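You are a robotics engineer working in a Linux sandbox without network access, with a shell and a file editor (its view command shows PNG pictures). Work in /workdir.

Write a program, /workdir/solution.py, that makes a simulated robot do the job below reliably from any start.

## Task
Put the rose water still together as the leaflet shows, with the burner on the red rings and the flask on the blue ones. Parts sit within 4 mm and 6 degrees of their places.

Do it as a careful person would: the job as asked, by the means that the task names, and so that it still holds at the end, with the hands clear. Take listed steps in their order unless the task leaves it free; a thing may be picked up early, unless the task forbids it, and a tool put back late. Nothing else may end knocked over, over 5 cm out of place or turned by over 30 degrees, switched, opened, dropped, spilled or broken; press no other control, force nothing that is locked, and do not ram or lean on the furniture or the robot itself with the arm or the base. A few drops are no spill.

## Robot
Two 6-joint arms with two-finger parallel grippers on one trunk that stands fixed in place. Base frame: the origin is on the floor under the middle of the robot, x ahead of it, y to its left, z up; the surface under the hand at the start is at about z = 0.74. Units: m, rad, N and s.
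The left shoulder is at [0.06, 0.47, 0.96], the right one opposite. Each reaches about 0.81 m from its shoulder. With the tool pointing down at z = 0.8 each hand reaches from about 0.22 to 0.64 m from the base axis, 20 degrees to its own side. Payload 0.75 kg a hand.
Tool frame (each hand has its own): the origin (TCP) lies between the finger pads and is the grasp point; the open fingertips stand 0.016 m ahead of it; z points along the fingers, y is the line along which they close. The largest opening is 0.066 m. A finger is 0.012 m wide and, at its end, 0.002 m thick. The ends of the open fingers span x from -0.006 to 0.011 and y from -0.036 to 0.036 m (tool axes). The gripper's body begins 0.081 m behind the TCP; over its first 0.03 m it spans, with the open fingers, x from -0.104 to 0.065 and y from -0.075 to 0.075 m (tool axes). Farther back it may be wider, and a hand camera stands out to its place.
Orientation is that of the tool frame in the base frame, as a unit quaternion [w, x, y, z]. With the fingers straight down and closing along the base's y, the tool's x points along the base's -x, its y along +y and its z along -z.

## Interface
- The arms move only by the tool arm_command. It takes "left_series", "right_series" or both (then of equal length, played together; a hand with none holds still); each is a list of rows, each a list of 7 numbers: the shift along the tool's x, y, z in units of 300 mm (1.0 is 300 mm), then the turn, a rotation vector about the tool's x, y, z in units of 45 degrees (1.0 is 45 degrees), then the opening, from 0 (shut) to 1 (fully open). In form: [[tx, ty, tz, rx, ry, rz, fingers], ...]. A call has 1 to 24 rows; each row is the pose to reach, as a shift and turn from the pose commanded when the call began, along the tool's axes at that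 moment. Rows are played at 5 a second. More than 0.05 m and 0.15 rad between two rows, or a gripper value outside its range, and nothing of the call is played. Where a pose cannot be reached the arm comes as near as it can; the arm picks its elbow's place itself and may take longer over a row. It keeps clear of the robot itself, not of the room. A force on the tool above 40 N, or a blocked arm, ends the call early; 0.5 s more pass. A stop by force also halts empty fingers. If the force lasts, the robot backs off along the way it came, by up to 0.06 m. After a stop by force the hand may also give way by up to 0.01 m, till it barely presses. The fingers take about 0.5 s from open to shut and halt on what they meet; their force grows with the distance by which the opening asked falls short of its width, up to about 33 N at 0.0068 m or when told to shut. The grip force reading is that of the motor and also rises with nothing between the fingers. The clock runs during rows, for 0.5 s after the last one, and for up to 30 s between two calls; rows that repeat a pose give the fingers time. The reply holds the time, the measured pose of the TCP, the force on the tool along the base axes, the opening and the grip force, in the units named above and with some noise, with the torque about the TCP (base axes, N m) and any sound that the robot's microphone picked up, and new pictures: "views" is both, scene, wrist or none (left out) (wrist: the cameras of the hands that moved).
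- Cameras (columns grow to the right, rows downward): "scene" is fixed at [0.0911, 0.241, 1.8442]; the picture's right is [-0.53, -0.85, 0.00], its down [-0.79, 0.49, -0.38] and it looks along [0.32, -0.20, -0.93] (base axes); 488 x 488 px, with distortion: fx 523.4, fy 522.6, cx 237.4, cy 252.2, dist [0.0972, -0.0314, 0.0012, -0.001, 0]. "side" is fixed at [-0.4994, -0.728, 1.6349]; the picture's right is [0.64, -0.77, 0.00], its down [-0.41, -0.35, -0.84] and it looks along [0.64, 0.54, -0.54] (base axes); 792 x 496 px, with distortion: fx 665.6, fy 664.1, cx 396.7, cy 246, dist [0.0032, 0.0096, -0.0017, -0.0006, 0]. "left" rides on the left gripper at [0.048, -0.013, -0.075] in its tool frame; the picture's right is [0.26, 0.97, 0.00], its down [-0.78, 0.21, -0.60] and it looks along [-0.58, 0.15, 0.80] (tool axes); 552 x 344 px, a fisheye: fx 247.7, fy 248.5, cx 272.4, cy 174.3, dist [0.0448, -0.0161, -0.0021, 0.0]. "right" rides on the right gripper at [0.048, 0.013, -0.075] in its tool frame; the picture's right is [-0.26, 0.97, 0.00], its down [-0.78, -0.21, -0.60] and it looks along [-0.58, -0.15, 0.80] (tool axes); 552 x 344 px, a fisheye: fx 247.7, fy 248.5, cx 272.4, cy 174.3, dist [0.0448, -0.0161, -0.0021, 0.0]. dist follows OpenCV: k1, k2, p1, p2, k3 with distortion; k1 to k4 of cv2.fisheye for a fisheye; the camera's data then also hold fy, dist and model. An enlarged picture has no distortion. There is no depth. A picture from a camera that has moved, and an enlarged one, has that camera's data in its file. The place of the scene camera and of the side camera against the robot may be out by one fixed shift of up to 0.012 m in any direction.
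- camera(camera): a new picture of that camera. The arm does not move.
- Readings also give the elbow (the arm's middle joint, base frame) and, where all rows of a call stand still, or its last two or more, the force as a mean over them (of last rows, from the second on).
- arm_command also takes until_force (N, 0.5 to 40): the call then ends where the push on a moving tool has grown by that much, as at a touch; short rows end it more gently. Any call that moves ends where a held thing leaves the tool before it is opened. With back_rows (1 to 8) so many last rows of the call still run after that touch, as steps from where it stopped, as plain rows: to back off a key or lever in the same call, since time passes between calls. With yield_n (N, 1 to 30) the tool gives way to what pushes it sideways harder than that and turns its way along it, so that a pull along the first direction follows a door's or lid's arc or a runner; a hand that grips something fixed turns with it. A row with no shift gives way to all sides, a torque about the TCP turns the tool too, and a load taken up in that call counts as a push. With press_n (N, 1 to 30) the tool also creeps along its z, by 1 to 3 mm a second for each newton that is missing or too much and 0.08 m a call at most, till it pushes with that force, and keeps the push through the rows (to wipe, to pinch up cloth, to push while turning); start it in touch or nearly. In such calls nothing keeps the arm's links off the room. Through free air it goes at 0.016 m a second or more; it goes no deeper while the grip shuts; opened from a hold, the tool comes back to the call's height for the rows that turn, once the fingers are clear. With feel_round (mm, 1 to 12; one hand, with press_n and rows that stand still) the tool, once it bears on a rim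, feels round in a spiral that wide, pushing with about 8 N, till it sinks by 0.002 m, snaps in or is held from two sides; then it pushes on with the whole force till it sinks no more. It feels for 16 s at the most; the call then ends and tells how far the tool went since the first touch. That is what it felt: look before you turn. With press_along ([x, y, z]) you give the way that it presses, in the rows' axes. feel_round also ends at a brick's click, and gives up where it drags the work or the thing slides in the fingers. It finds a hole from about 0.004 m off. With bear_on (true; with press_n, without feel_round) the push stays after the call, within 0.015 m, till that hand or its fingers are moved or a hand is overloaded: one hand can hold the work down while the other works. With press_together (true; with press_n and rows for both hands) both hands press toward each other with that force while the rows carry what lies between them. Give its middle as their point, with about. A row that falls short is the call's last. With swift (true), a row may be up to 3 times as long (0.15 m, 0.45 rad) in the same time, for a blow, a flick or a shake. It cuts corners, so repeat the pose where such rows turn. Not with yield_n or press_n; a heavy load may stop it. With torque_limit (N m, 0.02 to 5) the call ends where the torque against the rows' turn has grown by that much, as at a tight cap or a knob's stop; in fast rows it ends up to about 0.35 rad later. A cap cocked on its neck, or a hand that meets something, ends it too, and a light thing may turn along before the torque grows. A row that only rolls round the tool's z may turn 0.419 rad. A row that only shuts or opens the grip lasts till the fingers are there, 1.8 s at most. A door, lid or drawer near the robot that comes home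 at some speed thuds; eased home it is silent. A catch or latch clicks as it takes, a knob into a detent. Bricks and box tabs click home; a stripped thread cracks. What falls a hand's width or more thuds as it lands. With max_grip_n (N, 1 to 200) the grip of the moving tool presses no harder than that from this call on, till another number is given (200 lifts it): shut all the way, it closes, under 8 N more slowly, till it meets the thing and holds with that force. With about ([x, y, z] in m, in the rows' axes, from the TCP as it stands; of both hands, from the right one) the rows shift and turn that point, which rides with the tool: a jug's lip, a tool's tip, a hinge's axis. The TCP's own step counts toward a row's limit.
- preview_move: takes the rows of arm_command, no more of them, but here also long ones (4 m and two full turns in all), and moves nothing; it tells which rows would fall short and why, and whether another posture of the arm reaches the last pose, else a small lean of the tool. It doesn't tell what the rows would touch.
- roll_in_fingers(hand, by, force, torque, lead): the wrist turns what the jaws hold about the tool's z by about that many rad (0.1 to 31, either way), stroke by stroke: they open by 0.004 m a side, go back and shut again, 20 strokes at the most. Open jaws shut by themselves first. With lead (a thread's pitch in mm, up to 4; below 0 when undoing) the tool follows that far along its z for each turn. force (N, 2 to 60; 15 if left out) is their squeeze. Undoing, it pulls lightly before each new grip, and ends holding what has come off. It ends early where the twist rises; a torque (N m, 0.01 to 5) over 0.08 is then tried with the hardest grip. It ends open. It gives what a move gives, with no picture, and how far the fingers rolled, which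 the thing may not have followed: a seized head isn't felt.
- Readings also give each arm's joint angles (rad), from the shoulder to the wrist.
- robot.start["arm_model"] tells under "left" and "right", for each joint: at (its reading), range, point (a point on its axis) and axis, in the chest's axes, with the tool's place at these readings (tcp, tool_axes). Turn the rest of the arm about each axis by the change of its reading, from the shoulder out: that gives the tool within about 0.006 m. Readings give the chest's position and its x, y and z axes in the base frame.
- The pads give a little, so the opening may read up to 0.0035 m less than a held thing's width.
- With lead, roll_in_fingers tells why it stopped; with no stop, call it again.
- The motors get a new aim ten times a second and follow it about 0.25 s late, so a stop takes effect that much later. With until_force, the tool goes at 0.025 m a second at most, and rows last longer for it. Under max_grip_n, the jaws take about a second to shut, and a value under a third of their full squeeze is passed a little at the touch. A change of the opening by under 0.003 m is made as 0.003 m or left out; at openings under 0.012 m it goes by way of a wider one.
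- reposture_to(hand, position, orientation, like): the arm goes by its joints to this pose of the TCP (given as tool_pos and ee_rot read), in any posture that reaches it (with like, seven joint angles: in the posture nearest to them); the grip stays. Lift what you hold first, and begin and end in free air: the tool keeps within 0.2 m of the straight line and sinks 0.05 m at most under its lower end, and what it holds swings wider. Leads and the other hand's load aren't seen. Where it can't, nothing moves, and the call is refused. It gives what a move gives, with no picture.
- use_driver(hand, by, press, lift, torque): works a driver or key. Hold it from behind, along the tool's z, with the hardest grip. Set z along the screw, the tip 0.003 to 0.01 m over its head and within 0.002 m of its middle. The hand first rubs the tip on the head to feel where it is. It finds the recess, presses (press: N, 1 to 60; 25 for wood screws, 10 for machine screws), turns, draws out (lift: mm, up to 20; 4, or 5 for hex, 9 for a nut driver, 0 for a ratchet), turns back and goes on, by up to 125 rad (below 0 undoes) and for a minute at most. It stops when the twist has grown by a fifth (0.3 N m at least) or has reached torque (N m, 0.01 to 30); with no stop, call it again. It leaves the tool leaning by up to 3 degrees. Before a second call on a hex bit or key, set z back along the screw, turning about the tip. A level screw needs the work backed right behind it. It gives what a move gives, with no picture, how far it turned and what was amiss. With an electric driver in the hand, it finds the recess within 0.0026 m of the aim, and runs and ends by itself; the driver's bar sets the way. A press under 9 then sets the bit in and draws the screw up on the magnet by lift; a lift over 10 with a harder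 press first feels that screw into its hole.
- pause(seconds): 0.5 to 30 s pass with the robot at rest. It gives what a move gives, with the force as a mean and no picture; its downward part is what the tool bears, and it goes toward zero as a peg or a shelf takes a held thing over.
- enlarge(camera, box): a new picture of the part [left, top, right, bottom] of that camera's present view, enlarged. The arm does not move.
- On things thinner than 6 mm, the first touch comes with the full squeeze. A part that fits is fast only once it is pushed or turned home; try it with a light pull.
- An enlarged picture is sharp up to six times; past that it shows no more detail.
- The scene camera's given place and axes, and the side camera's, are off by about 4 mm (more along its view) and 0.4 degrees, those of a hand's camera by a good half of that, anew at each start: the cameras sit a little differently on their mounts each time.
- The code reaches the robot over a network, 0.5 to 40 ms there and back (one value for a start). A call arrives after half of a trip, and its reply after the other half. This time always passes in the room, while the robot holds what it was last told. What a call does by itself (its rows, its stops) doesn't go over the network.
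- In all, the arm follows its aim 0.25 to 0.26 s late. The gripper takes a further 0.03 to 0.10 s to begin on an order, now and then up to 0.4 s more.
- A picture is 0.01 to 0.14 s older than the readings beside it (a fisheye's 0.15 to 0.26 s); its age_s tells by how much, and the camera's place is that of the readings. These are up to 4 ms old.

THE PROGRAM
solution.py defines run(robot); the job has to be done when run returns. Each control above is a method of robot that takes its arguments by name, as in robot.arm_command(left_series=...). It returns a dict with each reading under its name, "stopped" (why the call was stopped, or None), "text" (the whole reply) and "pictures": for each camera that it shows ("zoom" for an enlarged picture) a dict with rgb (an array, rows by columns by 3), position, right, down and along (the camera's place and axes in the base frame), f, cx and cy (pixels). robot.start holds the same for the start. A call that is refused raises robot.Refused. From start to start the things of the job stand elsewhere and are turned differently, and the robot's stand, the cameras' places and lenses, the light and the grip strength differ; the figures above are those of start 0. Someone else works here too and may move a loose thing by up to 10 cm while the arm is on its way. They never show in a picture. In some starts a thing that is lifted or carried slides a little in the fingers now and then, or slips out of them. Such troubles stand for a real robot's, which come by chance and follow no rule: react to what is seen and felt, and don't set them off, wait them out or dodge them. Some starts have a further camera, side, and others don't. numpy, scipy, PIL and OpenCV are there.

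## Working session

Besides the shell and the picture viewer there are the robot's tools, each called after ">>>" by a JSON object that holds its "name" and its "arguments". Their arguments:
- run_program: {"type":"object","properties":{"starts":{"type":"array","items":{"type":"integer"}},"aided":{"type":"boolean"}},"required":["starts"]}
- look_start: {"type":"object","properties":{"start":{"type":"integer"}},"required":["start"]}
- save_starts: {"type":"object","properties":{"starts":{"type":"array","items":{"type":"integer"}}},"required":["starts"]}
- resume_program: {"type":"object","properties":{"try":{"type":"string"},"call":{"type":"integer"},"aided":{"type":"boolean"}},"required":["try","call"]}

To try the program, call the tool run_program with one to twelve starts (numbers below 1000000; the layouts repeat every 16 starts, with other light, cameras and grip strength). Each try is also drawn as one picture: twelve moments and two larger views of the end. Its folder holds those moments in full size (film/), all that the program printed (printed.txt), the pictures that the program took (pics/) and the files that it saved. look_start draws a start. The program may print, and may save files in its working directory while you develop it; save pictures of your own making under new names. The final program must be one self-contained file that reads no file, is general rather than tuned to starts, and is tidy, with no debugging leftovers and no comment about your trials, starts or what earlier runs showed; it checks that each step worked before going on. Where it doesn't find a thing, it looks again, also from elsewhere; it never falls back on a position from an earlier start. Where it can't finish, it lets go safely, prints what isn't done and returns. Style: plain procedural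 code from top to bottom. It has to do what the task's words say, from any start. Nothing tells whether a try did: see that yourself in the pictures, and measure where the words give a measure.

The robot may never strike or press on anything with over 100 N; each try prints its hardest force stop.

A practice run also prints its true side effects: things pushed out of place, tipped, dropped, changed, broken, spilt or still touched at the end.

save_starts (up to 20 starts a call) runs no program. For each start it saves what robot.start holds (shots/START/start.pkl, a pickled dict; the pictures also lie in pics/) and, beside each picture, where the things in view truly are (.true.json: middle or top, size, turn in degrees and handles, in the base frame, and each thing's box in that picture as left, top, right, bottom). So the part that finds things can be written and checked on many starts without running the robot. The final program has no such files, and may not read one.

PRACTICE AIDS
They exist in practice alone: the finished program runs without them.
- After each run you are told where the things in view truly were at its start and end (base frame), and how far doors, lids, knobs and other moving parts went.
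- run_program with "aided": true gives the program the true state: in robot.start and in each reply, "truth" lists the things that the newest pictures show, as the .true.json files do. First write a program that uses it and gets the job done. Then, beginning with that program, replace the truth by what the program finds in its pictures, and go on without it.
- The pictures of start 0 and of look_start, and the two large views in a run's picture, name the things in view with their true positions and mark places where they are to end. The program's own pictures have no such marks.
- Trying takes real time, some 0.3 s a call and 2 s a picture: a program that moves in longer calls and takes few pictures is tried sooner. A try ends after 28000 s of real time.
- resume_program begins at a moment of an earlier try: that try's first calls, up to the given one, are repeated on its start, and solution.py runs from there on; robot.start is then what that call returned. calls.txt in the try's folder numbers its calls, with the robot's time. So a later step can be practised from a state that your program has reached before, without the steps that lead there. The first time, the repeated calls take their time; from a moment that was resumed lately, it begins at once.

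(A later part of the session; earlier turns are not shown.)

>>> {"name": "run_program", "arguments": {"starts": [1,2,4,5,8,11,13,15,6,9], "aided": true}}

```text
start 1: the program ran to its end; ended at 916 s after 658 calls; force stops 0; side effects: none; picture: runs/026_start1/film.png
truly, at the start (base frame, m): still base middle [0.437, 0.058, 0.751], turned -90.0 degrees; spirit burner middle [0.304, 0.273, 0.767], turned -81.0 degrees; wick holder middle [0.28, 0.47, 0.755], turned 53.0 degrees; stove ring middle [0.353, 0.445, 0.783], turned -95.0 degrees; copper boiler middle [0.544, 0.424, 0.782], turned 129.0 degrees; brass column middle [0.363, 0.349, 0.776], turned 116.0 degrees; petal basket middle [0.412, 0.264, 0.777], turned -95.0 degrees; onion dome middle [0.514, 0.285, 0.779], turned -95.0 degrees; blue flask middle [0.245, -0.183, 0.759], turned 82.0 degrees; small funnel middle [0.331, -0.103, 0.757], turned 112.0 degrees; tripod middle [0.503, -0.354, 0.795], turned -90.0 degrees; cooling bucket middle [0.458, -0.153, 0.785], turned 123.0 degrees; cooling coil middle [0.39, -0.276, 0.801], turned 122.0 degrees; swan neck pipe middle [0.55, -0.219, 0.797], turned -90.0 degrees; thermometer middle [0.388, -0.39, 0.764], turned -140.0 degrees; boiler board middle [0.43, 0.358, 0.752], turned -95.0 degrees
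truly, at the end (base frame, m): still base middle [0.437, 0.058, 0.751], turned -90.0 degrees; spirit burner middle [0.437, 0.122, 0.773], turned -76.0 degrees; wick holder middle [0.437, 0.123, 0.793], turned 22.0 degrees; stove ring middle [0.437, 0.122, 0.789], turned -24.0 degrees; copper boiler middle [0.437, 0.122, 0.847], turned 92.0 degrees; brass column middle [0.436, 0.122, 0.896], turned 91.0 degrees; petal basket middle [0.436, 0.122, 0.909], turned 137.0 degrees; onion dome middle [0.436, 0.122, 0.943], turned -120.0 degrees; blue flask middle [0.437, -0.012, 0.781], turned -23.0 degrees; small funnel middle [0.437, -0.011, 0.811], turned -132.0 degrees; tripod middle [0.437, -0.013, 0.801], turned 150.0 degrees; cooling bucket middle [0.436, -0.012, 0.875], turned 125.0 degrees; cooling coil middle [0.436, -0.012, 0.884], turned -13.0 degrees; swan neck pipe middle [0.437, 0.055, 0.967], turned -90.0 degrees; thermometer middle [0.438, 0.124, 1.026], turned -3.0 degrees
Looking again, as dropped basket.
Looking again, as dropped tripod.
Looking again, as dropped coil.
Looking again, as dropped thermometer.
The still is put together.
calls 658 real 1453 cpu 200

start 2: the program ran to its end; ended at 1648 s after 922 calls; force stops 0; side effects: none; picture: runs/026_start2/film.png
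truly, at the start (base frame, m): still base middle [0.451, -0.023, 0.751], turned -173.0 degrees; spirit burner middle [0.338, 0.235, 0.767], turned 25.0 degrees; wick holder middle [0.404, 0.487, 0.755], turned -137.0 degrees; stove ring middle [0.316, 0.463, 0.781], turned 74.0 degrees; copper boiler middle [0.545, 0.484, 0.781], turned 152.0 degrees; brass column middle [0.413, 0.333, 0.776], turned -90.0 degrees; petal basket middle [0.44, 0.255, 0.777], turned -179.0 degrees; onion dome middle [0.526, 0.307, 0.779], turned -166.0 degrees; blue flask middle [0.308, -0.162, 0.775], turned 18.0 degrees; small funnel middle [0.359, -0.242, 0.767], turned 47.0 degrees; tripod middle [0.5, -0.382, 0.795], turned 97.0 degrees; cooling bucket middle [0.443, -0.17, 0.785], turned -90.0 degrees; cooling coil middle [0.516, -0.248, 0.781], turned -78.0 degrees; swan neck pipe middle [0.55, -0.219, 0.797], turned -90.0 degrees; thermometer middle [0.308, -0.356, 0.764], turned 130.0 degrees; cooler board middle [0.438, -0.262, 0.771], turned -90.0 degrees
truly, at the end (base frame, m): still base middle [0.451, -0.023, 0.751], turned -173.0 degrees; spirit burner middle [0.514, -0.016, 0.773], turned -96.0 degrees; stove ring middle [0.515, -0.015, 0.789], turned -87.0 degrees; copper boiler middle [0.515, -0.016, 0.847], turned 24.0 degrees; brass column middle [0.515, -0.015, 0.896], turned 147.0 degrees; petal basket middle [0.515, -0.016, 0.909], turned 131.0 degrees; onion dome middle [0.516, -0.015, 0.943], turned 100.0 degrees; blue flask middle [0.381, -0.031, 0.781], turned 20.0 degrees; small funnel middle [0.382, -0.031, 0.811], turned -53.0 degrees; tripod middle [0.381, -0.032, 0.801], turned -173.0 degrees; cooling bucket middle [0.382, -0.031, 0.875], turned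 -74.0 degrees; cooling coil middle [0.382, -0.031, 0.884], turned -77.0 degrees; swan neck pipe middle [0.449, -0.023, 0.967], turned -173.0 degrees; thermometer middle [0.515, -0.015, 1.01], turned -101.0 degrees
Looking again, as dropped wick.
Looking again, as dropped basket.
Looking again, as dropped tripod.
Looking again, as the right hand fell short.
Looking again, as dropped pipe.
Looking again, as there is no way to take the pipe.
Looking again, as there is no way to take the pipe.
Looking again, as there is no way to take the pipe.
Looking again, as there is no way to take the pipe.
Looking again, as the fingers did not shut on the pipe.
The still is put together.
calls 922 real 2708 cpu 632

start 4: the program ran to its end; ended at 1016 s after 733 calls; force stops 0; side effects: none; picture: runs/026_start4/film.png
truly, at the start (base frame, m): still base middle [0.426, 0.039, 0.751], turned 13.0 degrees; spirit burner middle [0.335, 0.233, 0.767], turned 145.0 degrees; wick holder middle [0.388, 0.48, 0.755], turned -79.0 degrees; stove ring middle [0.337, 0.413, 0.783], turned -92.0 degrees; copper boiler middle [0.533, 0.394, 0.782], turned 2.0 degrees; brass column middle [0.394, 0.326, 0.776], turned -92.0 degrees; petal basket middle [0.406, 0.236, 0.777], turned -92.0 degrees; onion dome middle [0.531, 0.254, 0.779], turned 98.0 degrees; blue flask middle [0.243, -0.147, 0.76], turned 96.0 degrees; small funnel middle [0.372, -0.228, 0.767], turned -96.0 degrees; tripod middle [0.508, -0.349, 0.795], turned -89.0 degrees; cooling bucket middle [0.407, -0.15, 0.785], turned 93.0 degrees; cooling coil middle [0.283, -0.378, 0.791], turned 176.0 degrees; swan neck pipe middle [0.553, -0.213, 0.797], turned -89.0 degrees; thermometer middle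 [0.41, -0.351, 0.764], turned -87.0 degrees; boiler board middle [0.42, 0.331, 0.752], turned -92.0 degrees
truly, at the end (base frame, m): still base middle [0.41, 0.015, 0.751], turned 9.0 degrees; spirit burner middle [0.347, 0.005, 0.773], turned 123.0 degrees; stove ring middle [0.347, 0.005, 0.789], turned -19.0 degrees; copper boiler middle [0.347, 0.005, 0.847], turned -16.0 degrees; brass column middle [0.347, 0.005, 0.896], turned -125.0 degrees; petal basket middle [0.347, 0.004, 0.909], turned 136.0 degrees; onion dome middle [0.346, 0.005, 0.943], turned 68.0 degrees; blue flask middle [0.479, 0.025, 0.781], turned 40.0 degrees; small funnel middle [0.479, 0.025, 0.811], turned -92.0 degrees; tripod middle [0.479, 0.025, 0.801], turned -111.0 degrees; cooling bucket middle [0.479, 0.024, 0.875], turned 42.0 degrees; cooling coil middle [0.479, 0.024, 0.884], turned 111.0 degrees; swan neck pipe middle [0.412, 0.014, 0.967], turned 8.0 degrees; thermometer middle [0.346, 0.004, 1.01], turned -170.0 degrees
Looking again, as dropped wick.
Looking again, as dropped boiler.
Looking again, as dropped basket.
Looking again, as dropped flask.
The still is put together.
calls 733 real 1609 cpu 224

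start 5: the program ran to its end; ended at 1075 s after 793 calls; force stops 0; side effects: none; picture: runs/026_start5/film.png
truly, at the start (base frame, m): still base middle [0.467, 0.031, 0.751], turned -95.0 degrees; spirit burner middle [0.27, 0.263, 0.764], turned -110.0 degrees; wick holder middle [0.584, 0.386, 0.75], turned 91.0 degrees; stove ring middle [0.361, 0.452, 0.783], turned 80.0 degrees; copper boiler middle [0.571, 0.481, 0.779], turned 35.0 degrees; brass column middle [0.414, 0.337, 0.776], turned 7.0 degrees; petal basket middle [0.419, 0.262, 0.777], turned -85.0 degrees; onion dome middle [0.502, 0.35, 0.779], turned 44.0 degrees; blue flask middle [0.333, -0.102, 0.768], turned 73.0 degrees; small funnel middle [0.318, -0.223, 0.768], turned 27.0 degrees; tripod middle [0.433, -0.37, 0.795], turned -95.0 degrees; cooling bucket middle [0.409, -0.23, 0.785], turned -149.0 degrees; cooling coil middle [0.349, -0.479, 0.771], turned -178.0 degrees; swan neck pipe middle [0.531, -0.235, 0.797], turned -93.0 degrees; thermometer middle [0.284, -0.282, 0.764], turned -160.0 degrees; boiler board middle [0.42, 0.357, 0.752], turned -85.0 degrees
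truly, at the end (base frame, m): still base middle [0.467, 0.031, 0.751], turned -95.0 degrees; spirit burner middle [0.472, 0.094, 0.773], turned 173.0 degrees; wick holder middle [0.472, 0.094, 0.793], turned 73.0 degrees; stove ring middle [0.472, 0.095, 0.789], turned 159.0 degrees; copper boiler middle [0.471, 0.096, 0.847], turned -7.0 degrees; brass column middle [0.472, 0.096, 0.896], turned 58.0 degrees; petal basket middle [0.471, 0.095, 0.909], turned 178.0 degrees; onion dome middle [0.472, 0.096, 0.943], turned 17.0 degrees; blue flask middle [0.461, -0.039, 0.781], turned 46.0 degrees; small funnel middle [0.462, -0.038, 0.811], turned -72.0 degrees; tripod middle [0.462, -0.039, 0.801], turned -95.0 degrees; cooling bucket middle [0.461, -0.039, 0.875], turned -113.0 degrees; cooling coil middle [0.462, -0.039, 0.884], turned 5.0 degrees; swan neck pipe middle [0.467, 0.028, 0.967], turned -94.0 degrees; thermometer middle [0.305, -0.291, 0.76], turned 129.0 degrees
Looking again, as dropped burner.
Looking again, as dropped boiler.
Looking again, as dropped column.
Looking again, as dropped thermometer.
Looking again, as the thermometer is not seen where it should be.
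Looking again, as the thermometer is not seen where it should be.
Looking again, as the thermometer is not seen where it should be.
Looking again, as the thermometer is not seen where it should be.
Looking again, as the thermometer is not seen where it should be.
Looking again, as the thermometer is not seen where it should be.
Looking again, as the thermometer is not seen where it should be.
Not done; these parts are not in place: thermometer
calls 793 real 1600 cpu 204

start 8: the program ran to its end; ended at 1001 s after 724 calls; force stops 0; side effects: none; picture: runs/026_start8/film.png
truly, at the start (base frame, m): still base middle [0.478, 0.051, 0.751], turned -90.0 degrees; spirit burner middle [0.312, 0.237, 0.767], turned 18.0 degrees; wick holder middle [0.437, 0.445, 0.765], turned -115.0 degrees; stove ring middle [0.36, 0.493, 0.78], turned 106.0 degrees; copper boiler middle [0.579, 0.424, 0.782], turned 64.0 degrees; brass column middle [0.385, 0.349, 0.776], turned 100.0 degrees; petal basket middle [0.422, 0.245, 0.777], turned -91.0 degrees; onion dome middle [0.502, 0.295, 0.779], turned -56.0 degrees; blue flask middle [0.384, -0.133, 0.775], turned -22.0 degrees; small funnel middle [0.314, -0.104, 0.757], turned -177.0 degrees; tripod middle [0.328, -0.252, 0.795], turned 57.0 degrees; cooling bucket middle [0.48, -0.17, 0.785], turned -81.0 degrees; cooling coil middle [0.483, -0.351, 0.801], turned 61.0 degrees; swan neck pipe middle [0.55, -0.219, 0.797], turned -90.0 degrees; thermometer middle [0.298, -0.353, 0.764], turned 58.0 degrees; boiler board middle [0.433, 0.34, 0.752], turned -91.0 degrees
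truly, at the end (base frame, m): still base middle [0.478, 0.051, 0.751], turned -90.0 degrees; spirit burner middle [0.478, 0.116, 0.773], turned -12.0 degrees; wick holder middle [0.479, 0.115, 0.793], turned 115.0 degrees; stove ring middle [0.478, 0.115, 0.789], turned -54.0 degrees; copper boiler middle [0.478, 0.115, 0.847], turned 32.0 degrees; brass column middle [0.479, 0.115, 0.896], turned -22.0 degrees; petal basket middle [0.479, 0.115, 0.909], turned 156.0 degrees; onion dome middle [0.479, 0.115, 0.943], turned -130.0 degrees; blue flask middle [0.478, -0.018, 0.781], turned 40.0 degrees; small funnel middle [0.478, -0.019, 0.811], turned -93.0 degrees; tripod middle [0.477, -0.019, 0.801], turned 150.0 degrees; cooling bucket middle [0.478, -0.019, 0.875], turned -21.0 degrees; cooling coil middle [0.479, -0.019, 0.884], turned 10.0 degrees; swan neck pipe middle [0.478, 0.048, 0.967], turned -90.0 degrees; thermometer middle [0.478, 0.115, 1.01], turned -170.0 degrees
Looking again, as dropped burner.
Looking again, as stopped in row 8 (left hand): the held thing left the tool; the commanded pose is now the measured one.
Looking again, as dropped column.
Looking again, as stopped in row 6 (left hand): the held thing left the tool; the commanded pose is now the measured one.
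Looking again, as dropped bucket.
Looking again, as dropped pipe.
The still is put together.
calls 724 real 1608 cpu 219

start 11: the program ran to its end; ended at 874 s after 656 calls; force stops 0; side effects: none; picture: runs/026_start11/film.png
truly, at the start (base frame, m): still base middle [0.454, 0.044, 0.751], turned -93.0 degrees; spirit burner middle [0.333, 0.268, 0.767], turned -89.0 degrees; wick holder middle [0.53, 0.332, 0.765], turned -64.0 degrees; stove ring middle [0.343, 0.459, 0.783], turned -58.0 degrees; copper boiler middle [0.601, 0.438, 0.778], turned 10.0 degrees; brass column middle [0.411, 0.357, 0.776], turned -89.0 degrees; petal basket middle [0.428, 0.268, 0.777], turned -89.0 degrees; onion dome middle [0.509, 0.271, 0.779], turned 1.0 degrees; blue flask middle [0.326, -0.16, 0.775], turned 85.0 degrees; small funnel middle [0.335, -0.066, 0.757], turned -6.0 degrees; tripod middle [0.46, -0.378, 0.795], turned 164.0 degrees; cooling bucket middle [0.411, -0.17, 0.785], turned -88.0 degrees; cooling coil middle [0.403, -0.27, 0.803], turned -88.0 degrees; swan neck pipe middle [0.519, -0.216, 0.797], turned -88.0 degrees; thermometer middle [0.552, -0.373, 0.764], turned -80.0 degrees; boiler board middle [0.436, 0.363, 0.752], turned -89.0 degrees
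truly, at the end (base frame, m): still base middle [0.454, 0.044, 0.751], turned -93.0 degrees; spirit burner middle [0.458, 0.107, 0.773], turned -115.0 degrees; stove ring middle [0.458, 0.108, 0.789], turned 143.0 degrees; copper boiler middle [0.457, 0.108, 0.847], turned -69.0 degrees; brass column middle [0.457, 0.108, 0.896], turned 131.0 degrees; petal basket middle [0.458, 0.108, 0.909], turned 147.0 degrees; onion dome middle [0.458, 0.108, 0.943], turned -70.0 degrees; blue flask middle [0.45, -0.026, 0.781], turned 173.0 degrees; small funnel middle [0.449, -0.026, 0.811], turned -9.0 degrees; tripod middle [0.449, -0.027, 0.801], turned 147.0 degrees; cooling bucket middle [0.449, -0.026, 0.875], turned 28.0 degrees; cooling coil middle [0.45, -0.026, 0.884], turned -164.0 degrees; swan neck pipe middle [0.454, 0.041, 0.967], turned -93.0 degrees; thermometer middle [0.458, 0.108, 1.01], turned 27.0 degrees; cooler board middle [0.408, -0.262, 0.771], turned -88.0 degrees
Looking again, as dropped burner.
Looking again, as dropped boiler.
Looking again, as the basket is not seen where it should be.
Looking again, as dropped dome.
Looking again, as dropped bucket.
The still is put together.
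calls 656 real 1405 cpu 164

start 13: the program ran to its end; ended at 1374 s after 954 calls; force stops 0; side effects: still tripod on the floor; picture: runs/026_start13/film.png
truly, at the start (base frame, m): still base middle [0.522, 0.039, 0.751], turned 74.0 degrees; spirit burner middle [0.382, 0.25, 0.765], turned -117.0 degrees; wick holder middle [0.66, 0.3, 0.765], turned 1.0 degrees; stove ring middle [0.38, 0.376, 0.781], turned -78.0 degrees; copper boiler middle [0.577, 0.439, 0.782], turned 78.0 degrees; brass column middle [0.513, 0.333, 0.776], turned -90.0 degrees; petal basket middle [0.472, 0.255, 0.777], turned 139.0 degrees; onion dome middle [0.6, 0.263, 0.779], turned 96.0 degrees; blue flask middle [0.39, -0.159, 0.775], turned -124.0 degrees; small funnel middle [0.4, -0.225, 0.767], turned -70.0 degrees; tripod middle [0.449, -0.4, 0.795], turned 123.0 degrees; cooling bucket middle [0.56, -0.189, 0.785], turned -25.0 degrees; cooling coil middle [0.572, -0.311, 0.801], turned -41.0 degrees; swan neck pipe middle [0.643, -0.238, 0.797], turned -92.0 degrees; thermometer middle [0.407, -0.301, 0.764], turned -109.0 degrees; boiler board middle [0.538, 0.338, 0.752], turned -90.0 degrees
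truly, at the end (base frame, m): still base middle [0.435, 0.032, 0.751], turned 100.0 degrees; wick holder middle [0.447, -0.032, 0.793], turned 166.0 degrees; stove ring middle [0.446, -0.03, 0.789], turned -7.0 degrees; copper boiler middle [0.446, -0.03, 0.847], turned -11.0 degrees; brass column middle [0.446, -0.029, 0.896], turned -123.0 degrees; petal basket middle [0.446, -0.03, 0.909], turned 39.0 degrees; onion dome middle [0.446, -0.029, 0.943], turned 33.0 degrees; blue flask middle [0.422, 0.101, 0.781], turned -52.0 degrees; small funnel middle [0.423, 0.1, 0.811], turned 39.0 degrees; tripod middle [-0.561, -0.698, 0.045], turned -65.0 degrees; cooling bucket middle [0.56, -0.189, 0.785], turned -25.0 degrees; cooling coil middle [0.572, -0.311, 0.801], turned -41.0 degrees; swan neck pipe middle [0.643, -0.238, 0.797], turned -92.0 degrees; thermometer middle [0.407, -0.301, 0.764], turned -109.0 degrees
Looking again, as dropped burner.
Looking again, as the fingers did not shut on the wick.
Looking again, as dropped column.
Looking again, as the column is not seen in the fingers.
Looking again, as the column is not seen where it should be.
Looking again, as dropped tripod.
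Looking again, as the tripod is not seen where it should be.
Looking again, as the right hand cannot reach.
Looking again, as the tripod is not seen where it should be.
Looking again, as the tripod is not seen where it should be.
Looking again, as the right hand cannot reach.
Looking again, as the tripod is not seen where it should be.
Looking again, as the tripod is not seen where it should be.
Looking again, as the right hand cannot reach.
Looking again, as the tripod is not seen where it should be.
Not done; these parts are not in place: tripod, bucket, coil, pipe, thermometer
calls 954 real 2069 cpu 449

start 15: the program ran to its end; ended at 955 s after 689 calls; force stops 0; side effects: none; picture: runs/026_start15/film.png
truly, at the start (base frame, m): still base middle [0.535, 0.032, 0.751], turned -88.0 degrees; spirit burner middle [0.515, 0.337, 0.767], turned -90.0 degrees; wick holder middle [0.564, 0.334, 0.765], turned 79.0 degrees; stove ring middle [0.341, 0.472, 0.779], turned -10.0 degrees; copper boiler middle [0.649, 0.429, 0.779], turned -163.0 degrees; brass column middle [0.458, 0.471, 0.776], turned 159.0 degrees; petal basket middle [0.367, 0.358, 0.777], turned 35.0 degrees; onion dome middle [0.516, 0.234, 0.779], turned 68.0 degrees; blue flask middle [0.36, -0.132, 0.775], turned 60.0 degrees; small funnel middle [0.339, -0.058, 0.757], turned 167.0 degrees; tripod middle [0.568, -0.373, 0.795], turned -8.0 degrees; cooling bucket middle [0.526, -0.171, 0.785], turned 170.0 degrees; cooling coil middle [0.413, -0.309, 0.801], turned -97.0 degrees; swan neck pipe middle [0.594, -0.241, 0.797], turned -94.0 degrees; thermometer middle [0.43, -0.374, 0.764], turned 70.0 degrees; boiler board middle [0.488, 0.338, 0.752],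 turned -90.0 degrees
truly, at the end (base frame, m): still base middle [0.497, 0.021, 0.751], turned -82.0 degrees; spirit burner middle [0.488, 0.084, 0.773], turned -124.0 degrees; stove ring middle [0.488, 0.085, 0.789], turned 50.0 degrees; copper boiler middle [0.488, 0.086, 0.847], turned 152.0 degrees; brass column middle [0.487, 0.086, 0.896], turned -144.0 degrees; petal basket middle [0.487, 0.086, 0.909], turned 120.0 degrees; onion dome middle [0.487, 0.086, 0.943], turned 48.0 degrees; blue flask middle [0.505, -0.048, 0.781], turned 64.0 degrees; small funnel middle [0.505, -0.048, 0.811], turned 71.0 degrees; tripod middle [0.506, -0.049, 0.801], turned 38.0 degrees; cooling bucket middle [0.506, -0.049, 0.875], turned -173.0 degrees; cooling coil middle [0.507, -0.048, 0.884], turned -63.0 degrees; swan neck pipe middle [0.497, 0.019, 0.967], turned -82.0 degrees; thermometer middle [0.487, 0.085, 1.01], turned 10.0 degrees
Looking again, as dropped wick.
Looking again, as dropped stove.
Looking again, as dropped funnel.
Looking again, as dropped coil.
The still is put together.
calls 689 real 1524 cpu 199

start 6: the program ran to its end; ended at 931 s after 682 calls; force stops 0; side effects: none; picture: runs/026_start6/film.png
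truly, at the start (base frame, m): still base middle [0.398, 0.043, 0.751], turned 173.0 degrees; spirit burner middle [0.326, 0.252, 0.767], turned -90.0 degrees; wick holder middle [0.338, 0.353, 0.765], turned 92.0 degrees; stove ring middle [0.384, 0.465, 0.783], turned 93.0 degrees; copper boiler middle [0.588, 0.39, 0.78], turned 31.0 degrees; brass column middle [0.399, 0.359, 0.776], turned 13.0 degrees; petal basket middle [0.443, 0.28, 0.777], turned 164.0 degrees; onion dome middle [0.525, 0.262, 0.779], turned -77.0 degrees; blue flask middle [0.357, -0.161, 0.775], turned -127.0 degrees; small funnel middle [0.337, -0.084, 0.757], turned -41.0 degrees; tripod middle [0.498, -0.378, 0.795], turned 127.0 degrees; cooling bucket middle [0.443, -0.17, 0.785], turned -90.0 degrees; cooling coil middle [0.37, -0.343, 0.801], turned 108.0 degrees; swan neck pipe middle [0.55, -0.219, 0.797], turned -90.0 degrees; thermometer middle [0.284, -0.311, 0.754], turned 175.0 degrees; cooler board middle [0.438, -0.262, 0.771], turned -90.0 degrees
truly, at the end (base frame, m): still base middle [0.398, 0.043, 0.751], turned 173.0 degrees; spirit burner middle [0.46, 0.035, 0.773], turned 163.0 degrees; wick holder middle [0.461, 0.035, 0.793], turned -1.0 degrees; stove ring middle [0.461, 0.035, 0.789], turned 159.0 degrees; copper boiler middle [0.461, 0.035, 0.847], turned -51.0 degrees; brass column middle [0.46, 0.036, 0.896], turned -122.0 degrees; petal basket middle [0.461, 0.036, 0.909], turned 70.0 degrees; onion dome middle [0.46, 0.035, 0.943], turned -59.0 degrees; blue flask middle [0.328, 0.051, 0.781], turned -38.0 degrees; small funnel middle [0.328, 0.05, 0.811], turned -64.0 degrees; tripod middle [0.329, 0.052, 0.801], turned 172.0 degrees; cooling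 bucket middle [0.328, 0.052, 0.875], turned -80.0 degrees; cooling coil middle [0.328, 0.052, 0.884], turned 50.0 degrees; swan neck pipe middle [0.394, 0.044, 0.967], turned 172.0 degrees; thermometer middle [0.461, 0.035, 1.01], turned 88.0 degrees
Looking again, as dropped stove.
Looking again, as stopped in row 7 (left hand): the held thing left the tool; the commanded pose is now the measured one.
Looking again, as dropped dome.
Looking again, as dropped tripod.
Looking again, as dropped pipe.
The still is put together.
calls 682 real 1487 cpu 204

start 9: the program ran to its end; ended at 828 s after 677 calls; force stops 0; side effects: none; picture: runs/026_start9/film.png
truly, at the start (base frame, m): still base middle [0.39, 0.077, 0.751], turned -162.0 degrees; spirit burner middle [0.28, 0.312, 0.763], turned -62.0 degrees; wick holder middle [0.433, 0.401, 0.765], turned 43.0 degrees; stove ring middle [0.349, 0.45, 0.783], turned -171.0 degrees; copper boiler middle [0.563, 0.4, 0.782], turned 134.0 degrees; brass column middle [0.417, 0.334, 0.776], turned -91.0 degrees; petal basket middle [0.431, 0.244, 0.777], turned -91.0 degrees; onion dome middle [0.548, 0.239, 0.779], turned -127.0 degrees; blue flask middle [0.292, -0.074, 0.76], turned 176.0 degrees; small funnel middle [0.317, -0.179, 0.767], turned 107.0 degrees; tripod middle [0.413, -0.384, 0.795], turned -169.0 degrees; cooling bucket middle [0.427, -0.17, 0.785], turned -93.0 degrees; cooling coil middle [0.293, -0.463, 0.771], turned -3.0 degrees; swan neck pipe middle [0.532, -0.224, 0.797], turned -93.0 degrees; thermometer middle [0.474, -0.297, 0.764], turned -100.0 degrees; cooler board middle [0.418, -0.262, 0.771], turned -93.0 degrees
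truly, at the end (base frame, m): still base middle [0.39, 0.077, 0.751], turned -162.0 degrees; spirit burner middle [0.452, 0.098, 0.773], turned -135.0 degrees; wick holder middle [0.452, 0.098, 0.793], turned -104.0 degrees; stove ring middle [0.451, 0.097, 0.789], turned -89.0 degrees; copper boiler middle [0.505, 0.216, 0.8], turned 117.0 degrees; brass column middle [0.417, 0.334, 0.776], turned -91.0 degrees; petal basket middle [0.431, 0.244, 0.777], turned -91.0 degrees; onion dome middle [0.55, 0.24, 0.779], turned -127.0 degrees; blue flask middle [0.292, -0.074, 0.76], turned 176.0 degrees; small funnel middle [0.317, -0.179, 0.767], turned 107.0 degrees; tripod middle [0.413, -0.384, 0.795], turned -169.0 degrees; cooling bucket middle [0.427, -0.17, 0.785], turned -93.0 degrees; cooling coil middle [0.293, -0.463, 0.771], turned -3.0 degrees; swan neck pipe middle [0.532, -0.224, 0.797], turned -93.0 degrees; thermometer middle [0.474, -0.297, 0.764], turned -100.0 degrees; cooler board middle [0.418, -0.262, 0.771], turned -93.0 degrees
Looking again, as dropped burner.
Looking again, as dropped boiler.
Looking again, as there is no way to take the boiler.
Looking again, as the boiler is not seen where it should be.
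Looking again, as the boiler is not seen where it should be.
Looking again, as the boiler is not seen where it should be.
Looking again, as the boiler is not seen where it should be.
Looking again, as the boiler is not seen where it should be.
Looking again, as the boiler is not seen where it should be.
Not done; these parts are not in place: boiler, column, basket, dome, flask, funnel, tripod, bucket, coil, pipe, thermometer
calls 677 real 1357 cpu 259
```

```bash
cd /workdir && ls && ls src dev && wc -l src/* && cat dev/ev.sh dev/lo.sh
```

```text
__pycache__
build.sh
dev
mont.py
pics
runs
shots
solution.py
src
start0
v
dev:
aided.py
ba.py
ba0.py
ba1.py
baf.py
drops.py
e1.py
e2.py
e3.py
e4.py
e5.py
e6.py
e7.py
e8.py
e9.py
ed.py
ev.sh
fin.py
hooks.py
kin0.py
lg.py
lo.sh
mc.py
only_drag.py
sn.py
t.py
t1.py
t10.py
t11.py
t12.py
t13.py
t14.py
t15.py
t16.py
t17.py
t18.py
t19.py
t2.py
t20.py
t21.py
t22.py
t23.py
t24.py
t3.py
t30.py
t31.py
t32.py
t33.py
t34.py
t4.py
t5.py
t6.py
t7.py
t8.py
t9.py
vz.py

src:
00_head.py
10_solid.py
15_dist.py
20_tables.py
21_shapes.py
22_job.py
25_arm.py
27_world.py
30_vision.py
35_space.py
40_motion.py
45_look.py
50_survey.py
60_plan.py
70_work.py
80_run.py
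   101 src/00_head.py
   135 src/10_solid.py
    22 src/15_dist.py
    55 src/20_tables.py
    55 src/21_shapes.py
    57 src/22_job.py
    67 src/25_arm.py
   164 src/27_world.py
   212 src/30_vision.py
    84 src/35_space.py
   111 src/40_motion.py
   142 src/45_look.py
   359 src/50_survey.py
   301 src/60_plan.py
   196 src/70_work.py
    80 src/80_run.py
  2141 total
#!/bin/sh
# usage: ev.sh RUN  -> events of all starts
for d in runs/$1_start*; do echo "== $d"; grep "TROUBLE\|DROPPED\| shove \|NOTSEEN\|TEXT\| rest \| offer \|aside\|Traceback" $d/log.txt | sed 's/ d \[.*//; s/; the commanded pose.*one//; s/ p[0-9]* / /' | cut -c1-130 | uniq -f1 | head -${2:-25}; done
#!/bin/sh
# usage: lo.sh RUN START FROM TO [regex to leave out]
awk -v a=$3 -v b=$4 '$1>=a && $1<=b' runs/$1_start$2/log.txt | grep -v "settle\|${5:-zzzz}" | sed 's/ p[0-9]* / /; s/  */ /g; s/\[ /[/g; s/ \]/]/g; s/; the commanded pose.*one//' | cut -c1-170
```

```bash
cd /workdir && cat src/70_work.py src/80_run.py
```

```text
# ---------------------------------------------------------------- picking and placing

EMPTY = 0.7 * MM


def check_hold(robot, world, hand, name, cameras):
    """Measures how a part sits in the fingers."""
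    grip = world[hand]["grip"]
    if world[hand]["width"] < EMPTY:
        raise Trouble(f"the {name} is not in the fingers")
    if not sight(robot, world, name, cameras, IN_HAND, grip["pad"]):
        raise Trouble(f"the {name} is not seen in the fingers")


def approach(robot, world, hand, name, grip):
    """Comes up to a thing and looks at it closely; tells whether it lies as the grip needs."""
    if not held_by(world, other(hand)):
        crowded = norm((middle(world, name) - watch_place(other(hand)))[:2]) < 0.22
        (park if crowded else watch)(robot, world, other(hand))
    planned, opening = where(world, name) @ grip["tool"], grip["opening"]
    travel(robot, world, hand, backed(planned, STANDOFF), opening)
    look_around(robot, world, hand)
    if not examine(robot, world, name, [hand]):
        lose(world, name)
    world["lost"].discard(name)
    tool = where(world, name) @ grip["tool"]
    change = difference(backed(tool, STANDOFF), where(world, hand))
    cost = awkwardness(world, hand, tool[None], opening, obstacles(world, hand, name), 0, True)[0]
    return norm(change[:3]) < 0.02 and norm(change[3:]) < 12 * DEG and cost < 3 * EXTRA_MOVE


def grasp(robot, world, hand, name, grip):
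    """Moves in from close by, looking once more on the way, and shuts the fingers on a thing."""
    world[hand]["grip"] = grip
    world["tried"][name].append((where(world, name) @ grip["tool"])[:3, :3])
    settle(robot, world, hand, backed(where(world, name) @ grip["tool"], 0.02), grip["pad"], 4 * MM)
    if not sight(robot, world, name, [hand], AT_REST):
        lose(world, name)
    goal, tolerance = where(world, name) @ grip["tool"], np.full(3, 1.6 * MM)
    if name == "base":
        goal, tolerance = shifted(goal, -3 * MM * UP), tolerance * [3, 3, 8]
    settle(robot, world, hand, goal, grip["pad"], tolerance)
    set_fingers(robot, world, hand, grip["width"] + 3 * MM)
    set_fingers(robot, world, hand, 0)
    if abs(world[hand]["width"] - grip["width"]) > 7 * MM:
        raise Trouble(f"the fingers did not shut on the {name}")


def lift(robot, world, hand, name):
    """Raises the held part just clear of what is round it."""
    rises = np.array([LIFT, 0.02, 0.012, 0.06, 0.09])
    skin = apply(where(world, name), SHAPES[name]["skin"])
    gaps = clearance(world, skin + rises[:, None, None] * UP, 0, things(world))
    glide(robot, world, hand, shifted(where(world, hand), rises[np.argmax(gaps > 7 * MM)] * UP), 0.008)
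    check_hold(robot, world, hand, name, [hand])


def spin_costs(world, hand, name, goal, rise):
    """The turns about its own axis with which the held part could come to goal, and their costs."""
    count = WAYS_ROUND.get(name, 48)
    spins = pose(rotation=about(2, np.arange(count) * 2 * np.pi / count))
    return spins, awkwardness(world, hand, goal @ spins @ inverse(world["pose"][name]),
                              world[hand]["grip"]["opening"], things(world), rise, True)


def open_hand(robot, world, hand):
    """Opens the fingers gently and backs them off."""
    width, grip = world[hand]["width"], world[hand]["grip"]
    set_fingers(robot, world, hand, width + 5 * MM)
    set_fingers(robot, world, hand, width + MM + grip["opening"] - grip["width"])
    glide(robot, world, hand, backed(where(world, hand), STANDOFF), 0.008)


def set_down(robot, world, hand, name, goals, risks):
    """Puts the held part down in the easiest of these poses."""
    options = [spin_costs(world, hand, name, goal, LIFT) for goal in goals]
    costs = np.array([cost + risk for (_, cost), risk in zip(options, risks)])
    if not np.isfinite(costs.min()):
        raise Trouble(f"the {name} cannot be put down as it is held")
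    i, j = np.unravel_index(costs.argmin(), costs.shape)
    goal, pad = goals[i] @ options[i][0][j], world[hand]["grip"]["pad"]
    travel(robot, world, hand, shifted(goal, LIFT * UP) @ inverse(world["pose"][name]))
    look_around(robot, world, hand)
    sight(robot, world, name, [hand], IN_HAND, pad)
    for height in (8 * MM, -2 * MM):
        glide(robot, world, hand, shifted(goal, height * UP) @ inverse(world["pose"][name]), 0.004)
    attach(world, name, None, (MM, 1.5 * DEG))
    open_hand(robot, world, hand)
    if not examine(robot, world, name, [hand]):
        lose(world, name)


def insert(robot, world, hand, name):
    """Lines the held part up over its seat and lowers it; tells whether it came to rest there."""
    clear, tight = np.array(STEPS[name][3:]) * MM
    cameras = [hand, other(hand)]
    spins, costs = spin_costs(world, hand, name, seat_of(world, name), clear + 0.012)
    if not np.isfinite(costs.min()):
        raise Trouble(f"the {name} cannot be seated as it is held")

    def tool_for(height):
        return shifted(seat_of(world, name), height * UP) @ spins[costs.argmin()] @ inverse(world["pose"][name])

    def height_now():
        return where(world, name)[2, 3] - seat_of(world, name)[2, 3]

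    def line_up(height, tolerance):
        settle(robot, world, hand, tool_for(height), world["pose"][name][:3, 3], (tolerance, tolerance, 6 * MM))

    travel(robot, world, hand, tool_for(clear + 0.015))
    watch(robot, world, other(hand))
    check_hold(robot, world, hand, name, cameras)
    for host in [STEPS[name][0]] + ["coil"] * (name == "pipe"):
        check_still(robot, world, host, other(hand))
    for height in np.arange(clear + 0.005, tight + 0.012, -0.02):
        line_up(height, 3 * MM)
    for _ in range(4):
        glide(robot, world, hand, tool_for(tight + 7 * MM))
        check_hold(robot, world, hand, name, cameras)
        line_up(tight + 3 * MM, 1.3 * MM)
        for height in [*np.arange(tight - 5 * MM, 2 * MM, -0.012), -MM]:
            glide(robot, world, hand, tool_for(height), 0.004)
            if height_now() > max(height, 0) + 3.5 * MM:
                break
        check_hold(robot, world, hand, name, cameras)
        if height_now() < 2.5 * MM:
            return True
    glide(robot, world, hand, tool_for(clear + 0.015))
    return False


def put_in_seat(robot, world, hand, name):
    if not any(insert(robot, world, hand, name) for _ in range(2)):
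        raise Trouble(f"the {name} does not go in")
    attach(world, name, None, (MM, 1.5 * DEG))
    open_hand(robot, world, hand)
    check_still(robot, world, name, hand)
    note_seat(world, name)


def shove(robot, world, hand, name, start, shift):
    """Slowly pushes a part along with the fingertips."""
    world["lost"].add(name)
    settle(robot, world, hand, start, 0.016 * UP, 2 * MM)
    glide(robot, world, hand, shifted(start, shift), 0.003)
    glide(robot, world, hand, backed(shifted(start, 0.6 * shift), STANDOFF), 0.008)


def move(robot, world, name, aside):
    """Takes a part one move on: to its seat, to where it can be gripped anew, or aside."""
    for looks in range(5):
        kind, hand, grip, goal = plan_move(world, name, aside)
        if approach(robot, world, hand, name, grip) and (looks or kind == "seat"):
            break
    else:
        raise Trouble(f"the {name} cannot be approached")
    if kind == "shove":
        shove(robot, world, hand, name, where(world, name) @ grip["tool"], goal)
        return
    grasp(robot, world, hand, name, grip)
    passed = held_by(world, other(hand))
    attach(world, name, hand, (MM, 1.5 * DEG))
    if passed:
        open_hand(robot, world, other(hand))
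        watch(robot, world, other(hand))
    lift(robot, world, hand, name)
    if kind == "offer":
        travel(robot, world, hand, goal @ inverse(world["pose"][name]))
        look_around(robot, world, hand)
        check_hold(robot, world, hand, name, [hand])
    elif kind == "rest":
        set_down(robot, world, hand, name, *goal)
    else:
        put_in_seat(robot, world, hand, name)


def drag_base(robot, world, hand, grip, way):
    """Slides the base along a way by one of its rings; the soft arm is led by what it lags."""
    if not approach(robot, world, hand, "base", grip):
        return
    grasp(robot, world, hand, "base", grip)
    world["lost"].add("base")
    arm, lag = world[hand], np.array([0, 0, -4 * MM, 0, 0, 0])
    tools = way @ inverse(way[0]) @ where(world, hand)
    sense = np.clip((reach(world, hand, tools[-1]) - arm["q"]) / 0.02, -1, 1)
    for tool in [*tools[3::3], *[tools[-1]] * 5]:
        q = reach(world, hand, nudged(tool, lag))
        play(robot, world, hand, np.linspace(arm["aim"], q + lead(world, hand, q, sense), 7)[1:])
        lag += 0.7 * difference(tool, where(world, hand))
        if norm(difference(tools[-1], where(world, hand))[:3]) < 6 * MM:
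            break
    q = arm["q"]
    play(robot, world, hand, np.linspace(arm["aim"], q + lead(world, hand, q, 0), 8))
    open_hand(robot, world, hand)


# ---------------------------------------------------------------- the whole job

MOST_TRIES = 16
MOST_DRAGS = 4


def free_hand(robot, world, hand):
    """After a mishap: puts down what a hand still holds, opens it and raises it."""
    take_reading(world, hand, robot.pause(seconds=1))
    name, arm = held_by(world, hand), world[hand]
    if name and arm["width"] > EMPTY:
        with contextlib.suppress(Trouble):
            lift(robot, world, hand, name)
        steady = resting_tilts(name, STEADY)
        goals = resting_poses(world, name, np.union1d(steady, np.outer([0, 0.3, 0.6], steady[:2])))
        set_down(robot, world, hand, name, goals, 4 * EXTRA_MOVE * shakiness(name, goals))
    elif name:
        del world["pose"][name], world["parent"][name]
        world["lost"].add(name)
    elif not arm["opening"]:
        open_hand(robot, world, hand)
    if arm_gap(world, hand, arm["q"], WIDEST, things(world)) < 0.02:
        withdraw(robot, world, hand)


def advance(robot, world, name):
    """Makes the next move toward seating a part."""
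    for needed in ("base", name):
        if needed not in world["pose"]:
            lose(world, needed)
    drag = not riders(world, "base") and len(world["tried"]["base"]) < MOST_DRAGS and plan_drag(world)
    if drag:
        drag_base(robot, world, *drag)
    else:
        blocker = in_the_way(world, name)
        move(robot, world, blocker or name, aside=bool(blocker))


def inspect(robot, world):
    """Looks the finished still over from both sides; tells whether its outer parts still sit true."""
    for hand in HANDS:
        watch(robot, world, hand)
    for name in ("funnel", "pipe", "thermometer"):
        check_still(robot, world, name, "right")
    return all(note_seat(world, name) for name in ("funnel", "pipe", "thermometer"))


def run(robot):
    world = new_world(robot.start)
    tries, unsure, checked = collections.Counter(), True, False
    while not checked:
        name = next((name for name in STEPS if not seated(world, name)), None)
        tries[name] += 1
        if tries[name] > MOST_TRIES:
            break
        try:
            if unsure:
                for hand in HANDS:
                    free_hand(robot, world, hand)
                survey(robot, world)
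                unsure = False
            elif name:
                advance(robot, world, name)
                unsure = bool(world["lost"]) or world["thud"]
            else:
                checked = inspect(robot, world)
        except (Trouble, robot.Refused) as trouble:
            print(f"Looking again, as {trouble}.")
            unsure = True
    for step in (free_hand, park):
        for hand in HANDS:
            try:
                step(robot, world, hand)
            except (Trouble, robot.Refused) as trouble:
                print(f"The {hand} hand is not clear, as {trouble}.")
    left_out = [name for name in STEPS if not seated(world, name)]
    if left_out:
        print("Not done; these parts are not in place:", ", ".join(left_out))
    else:
        print("The still is put together" + ("." if checked else ", but the last look did not confirm it."))
```

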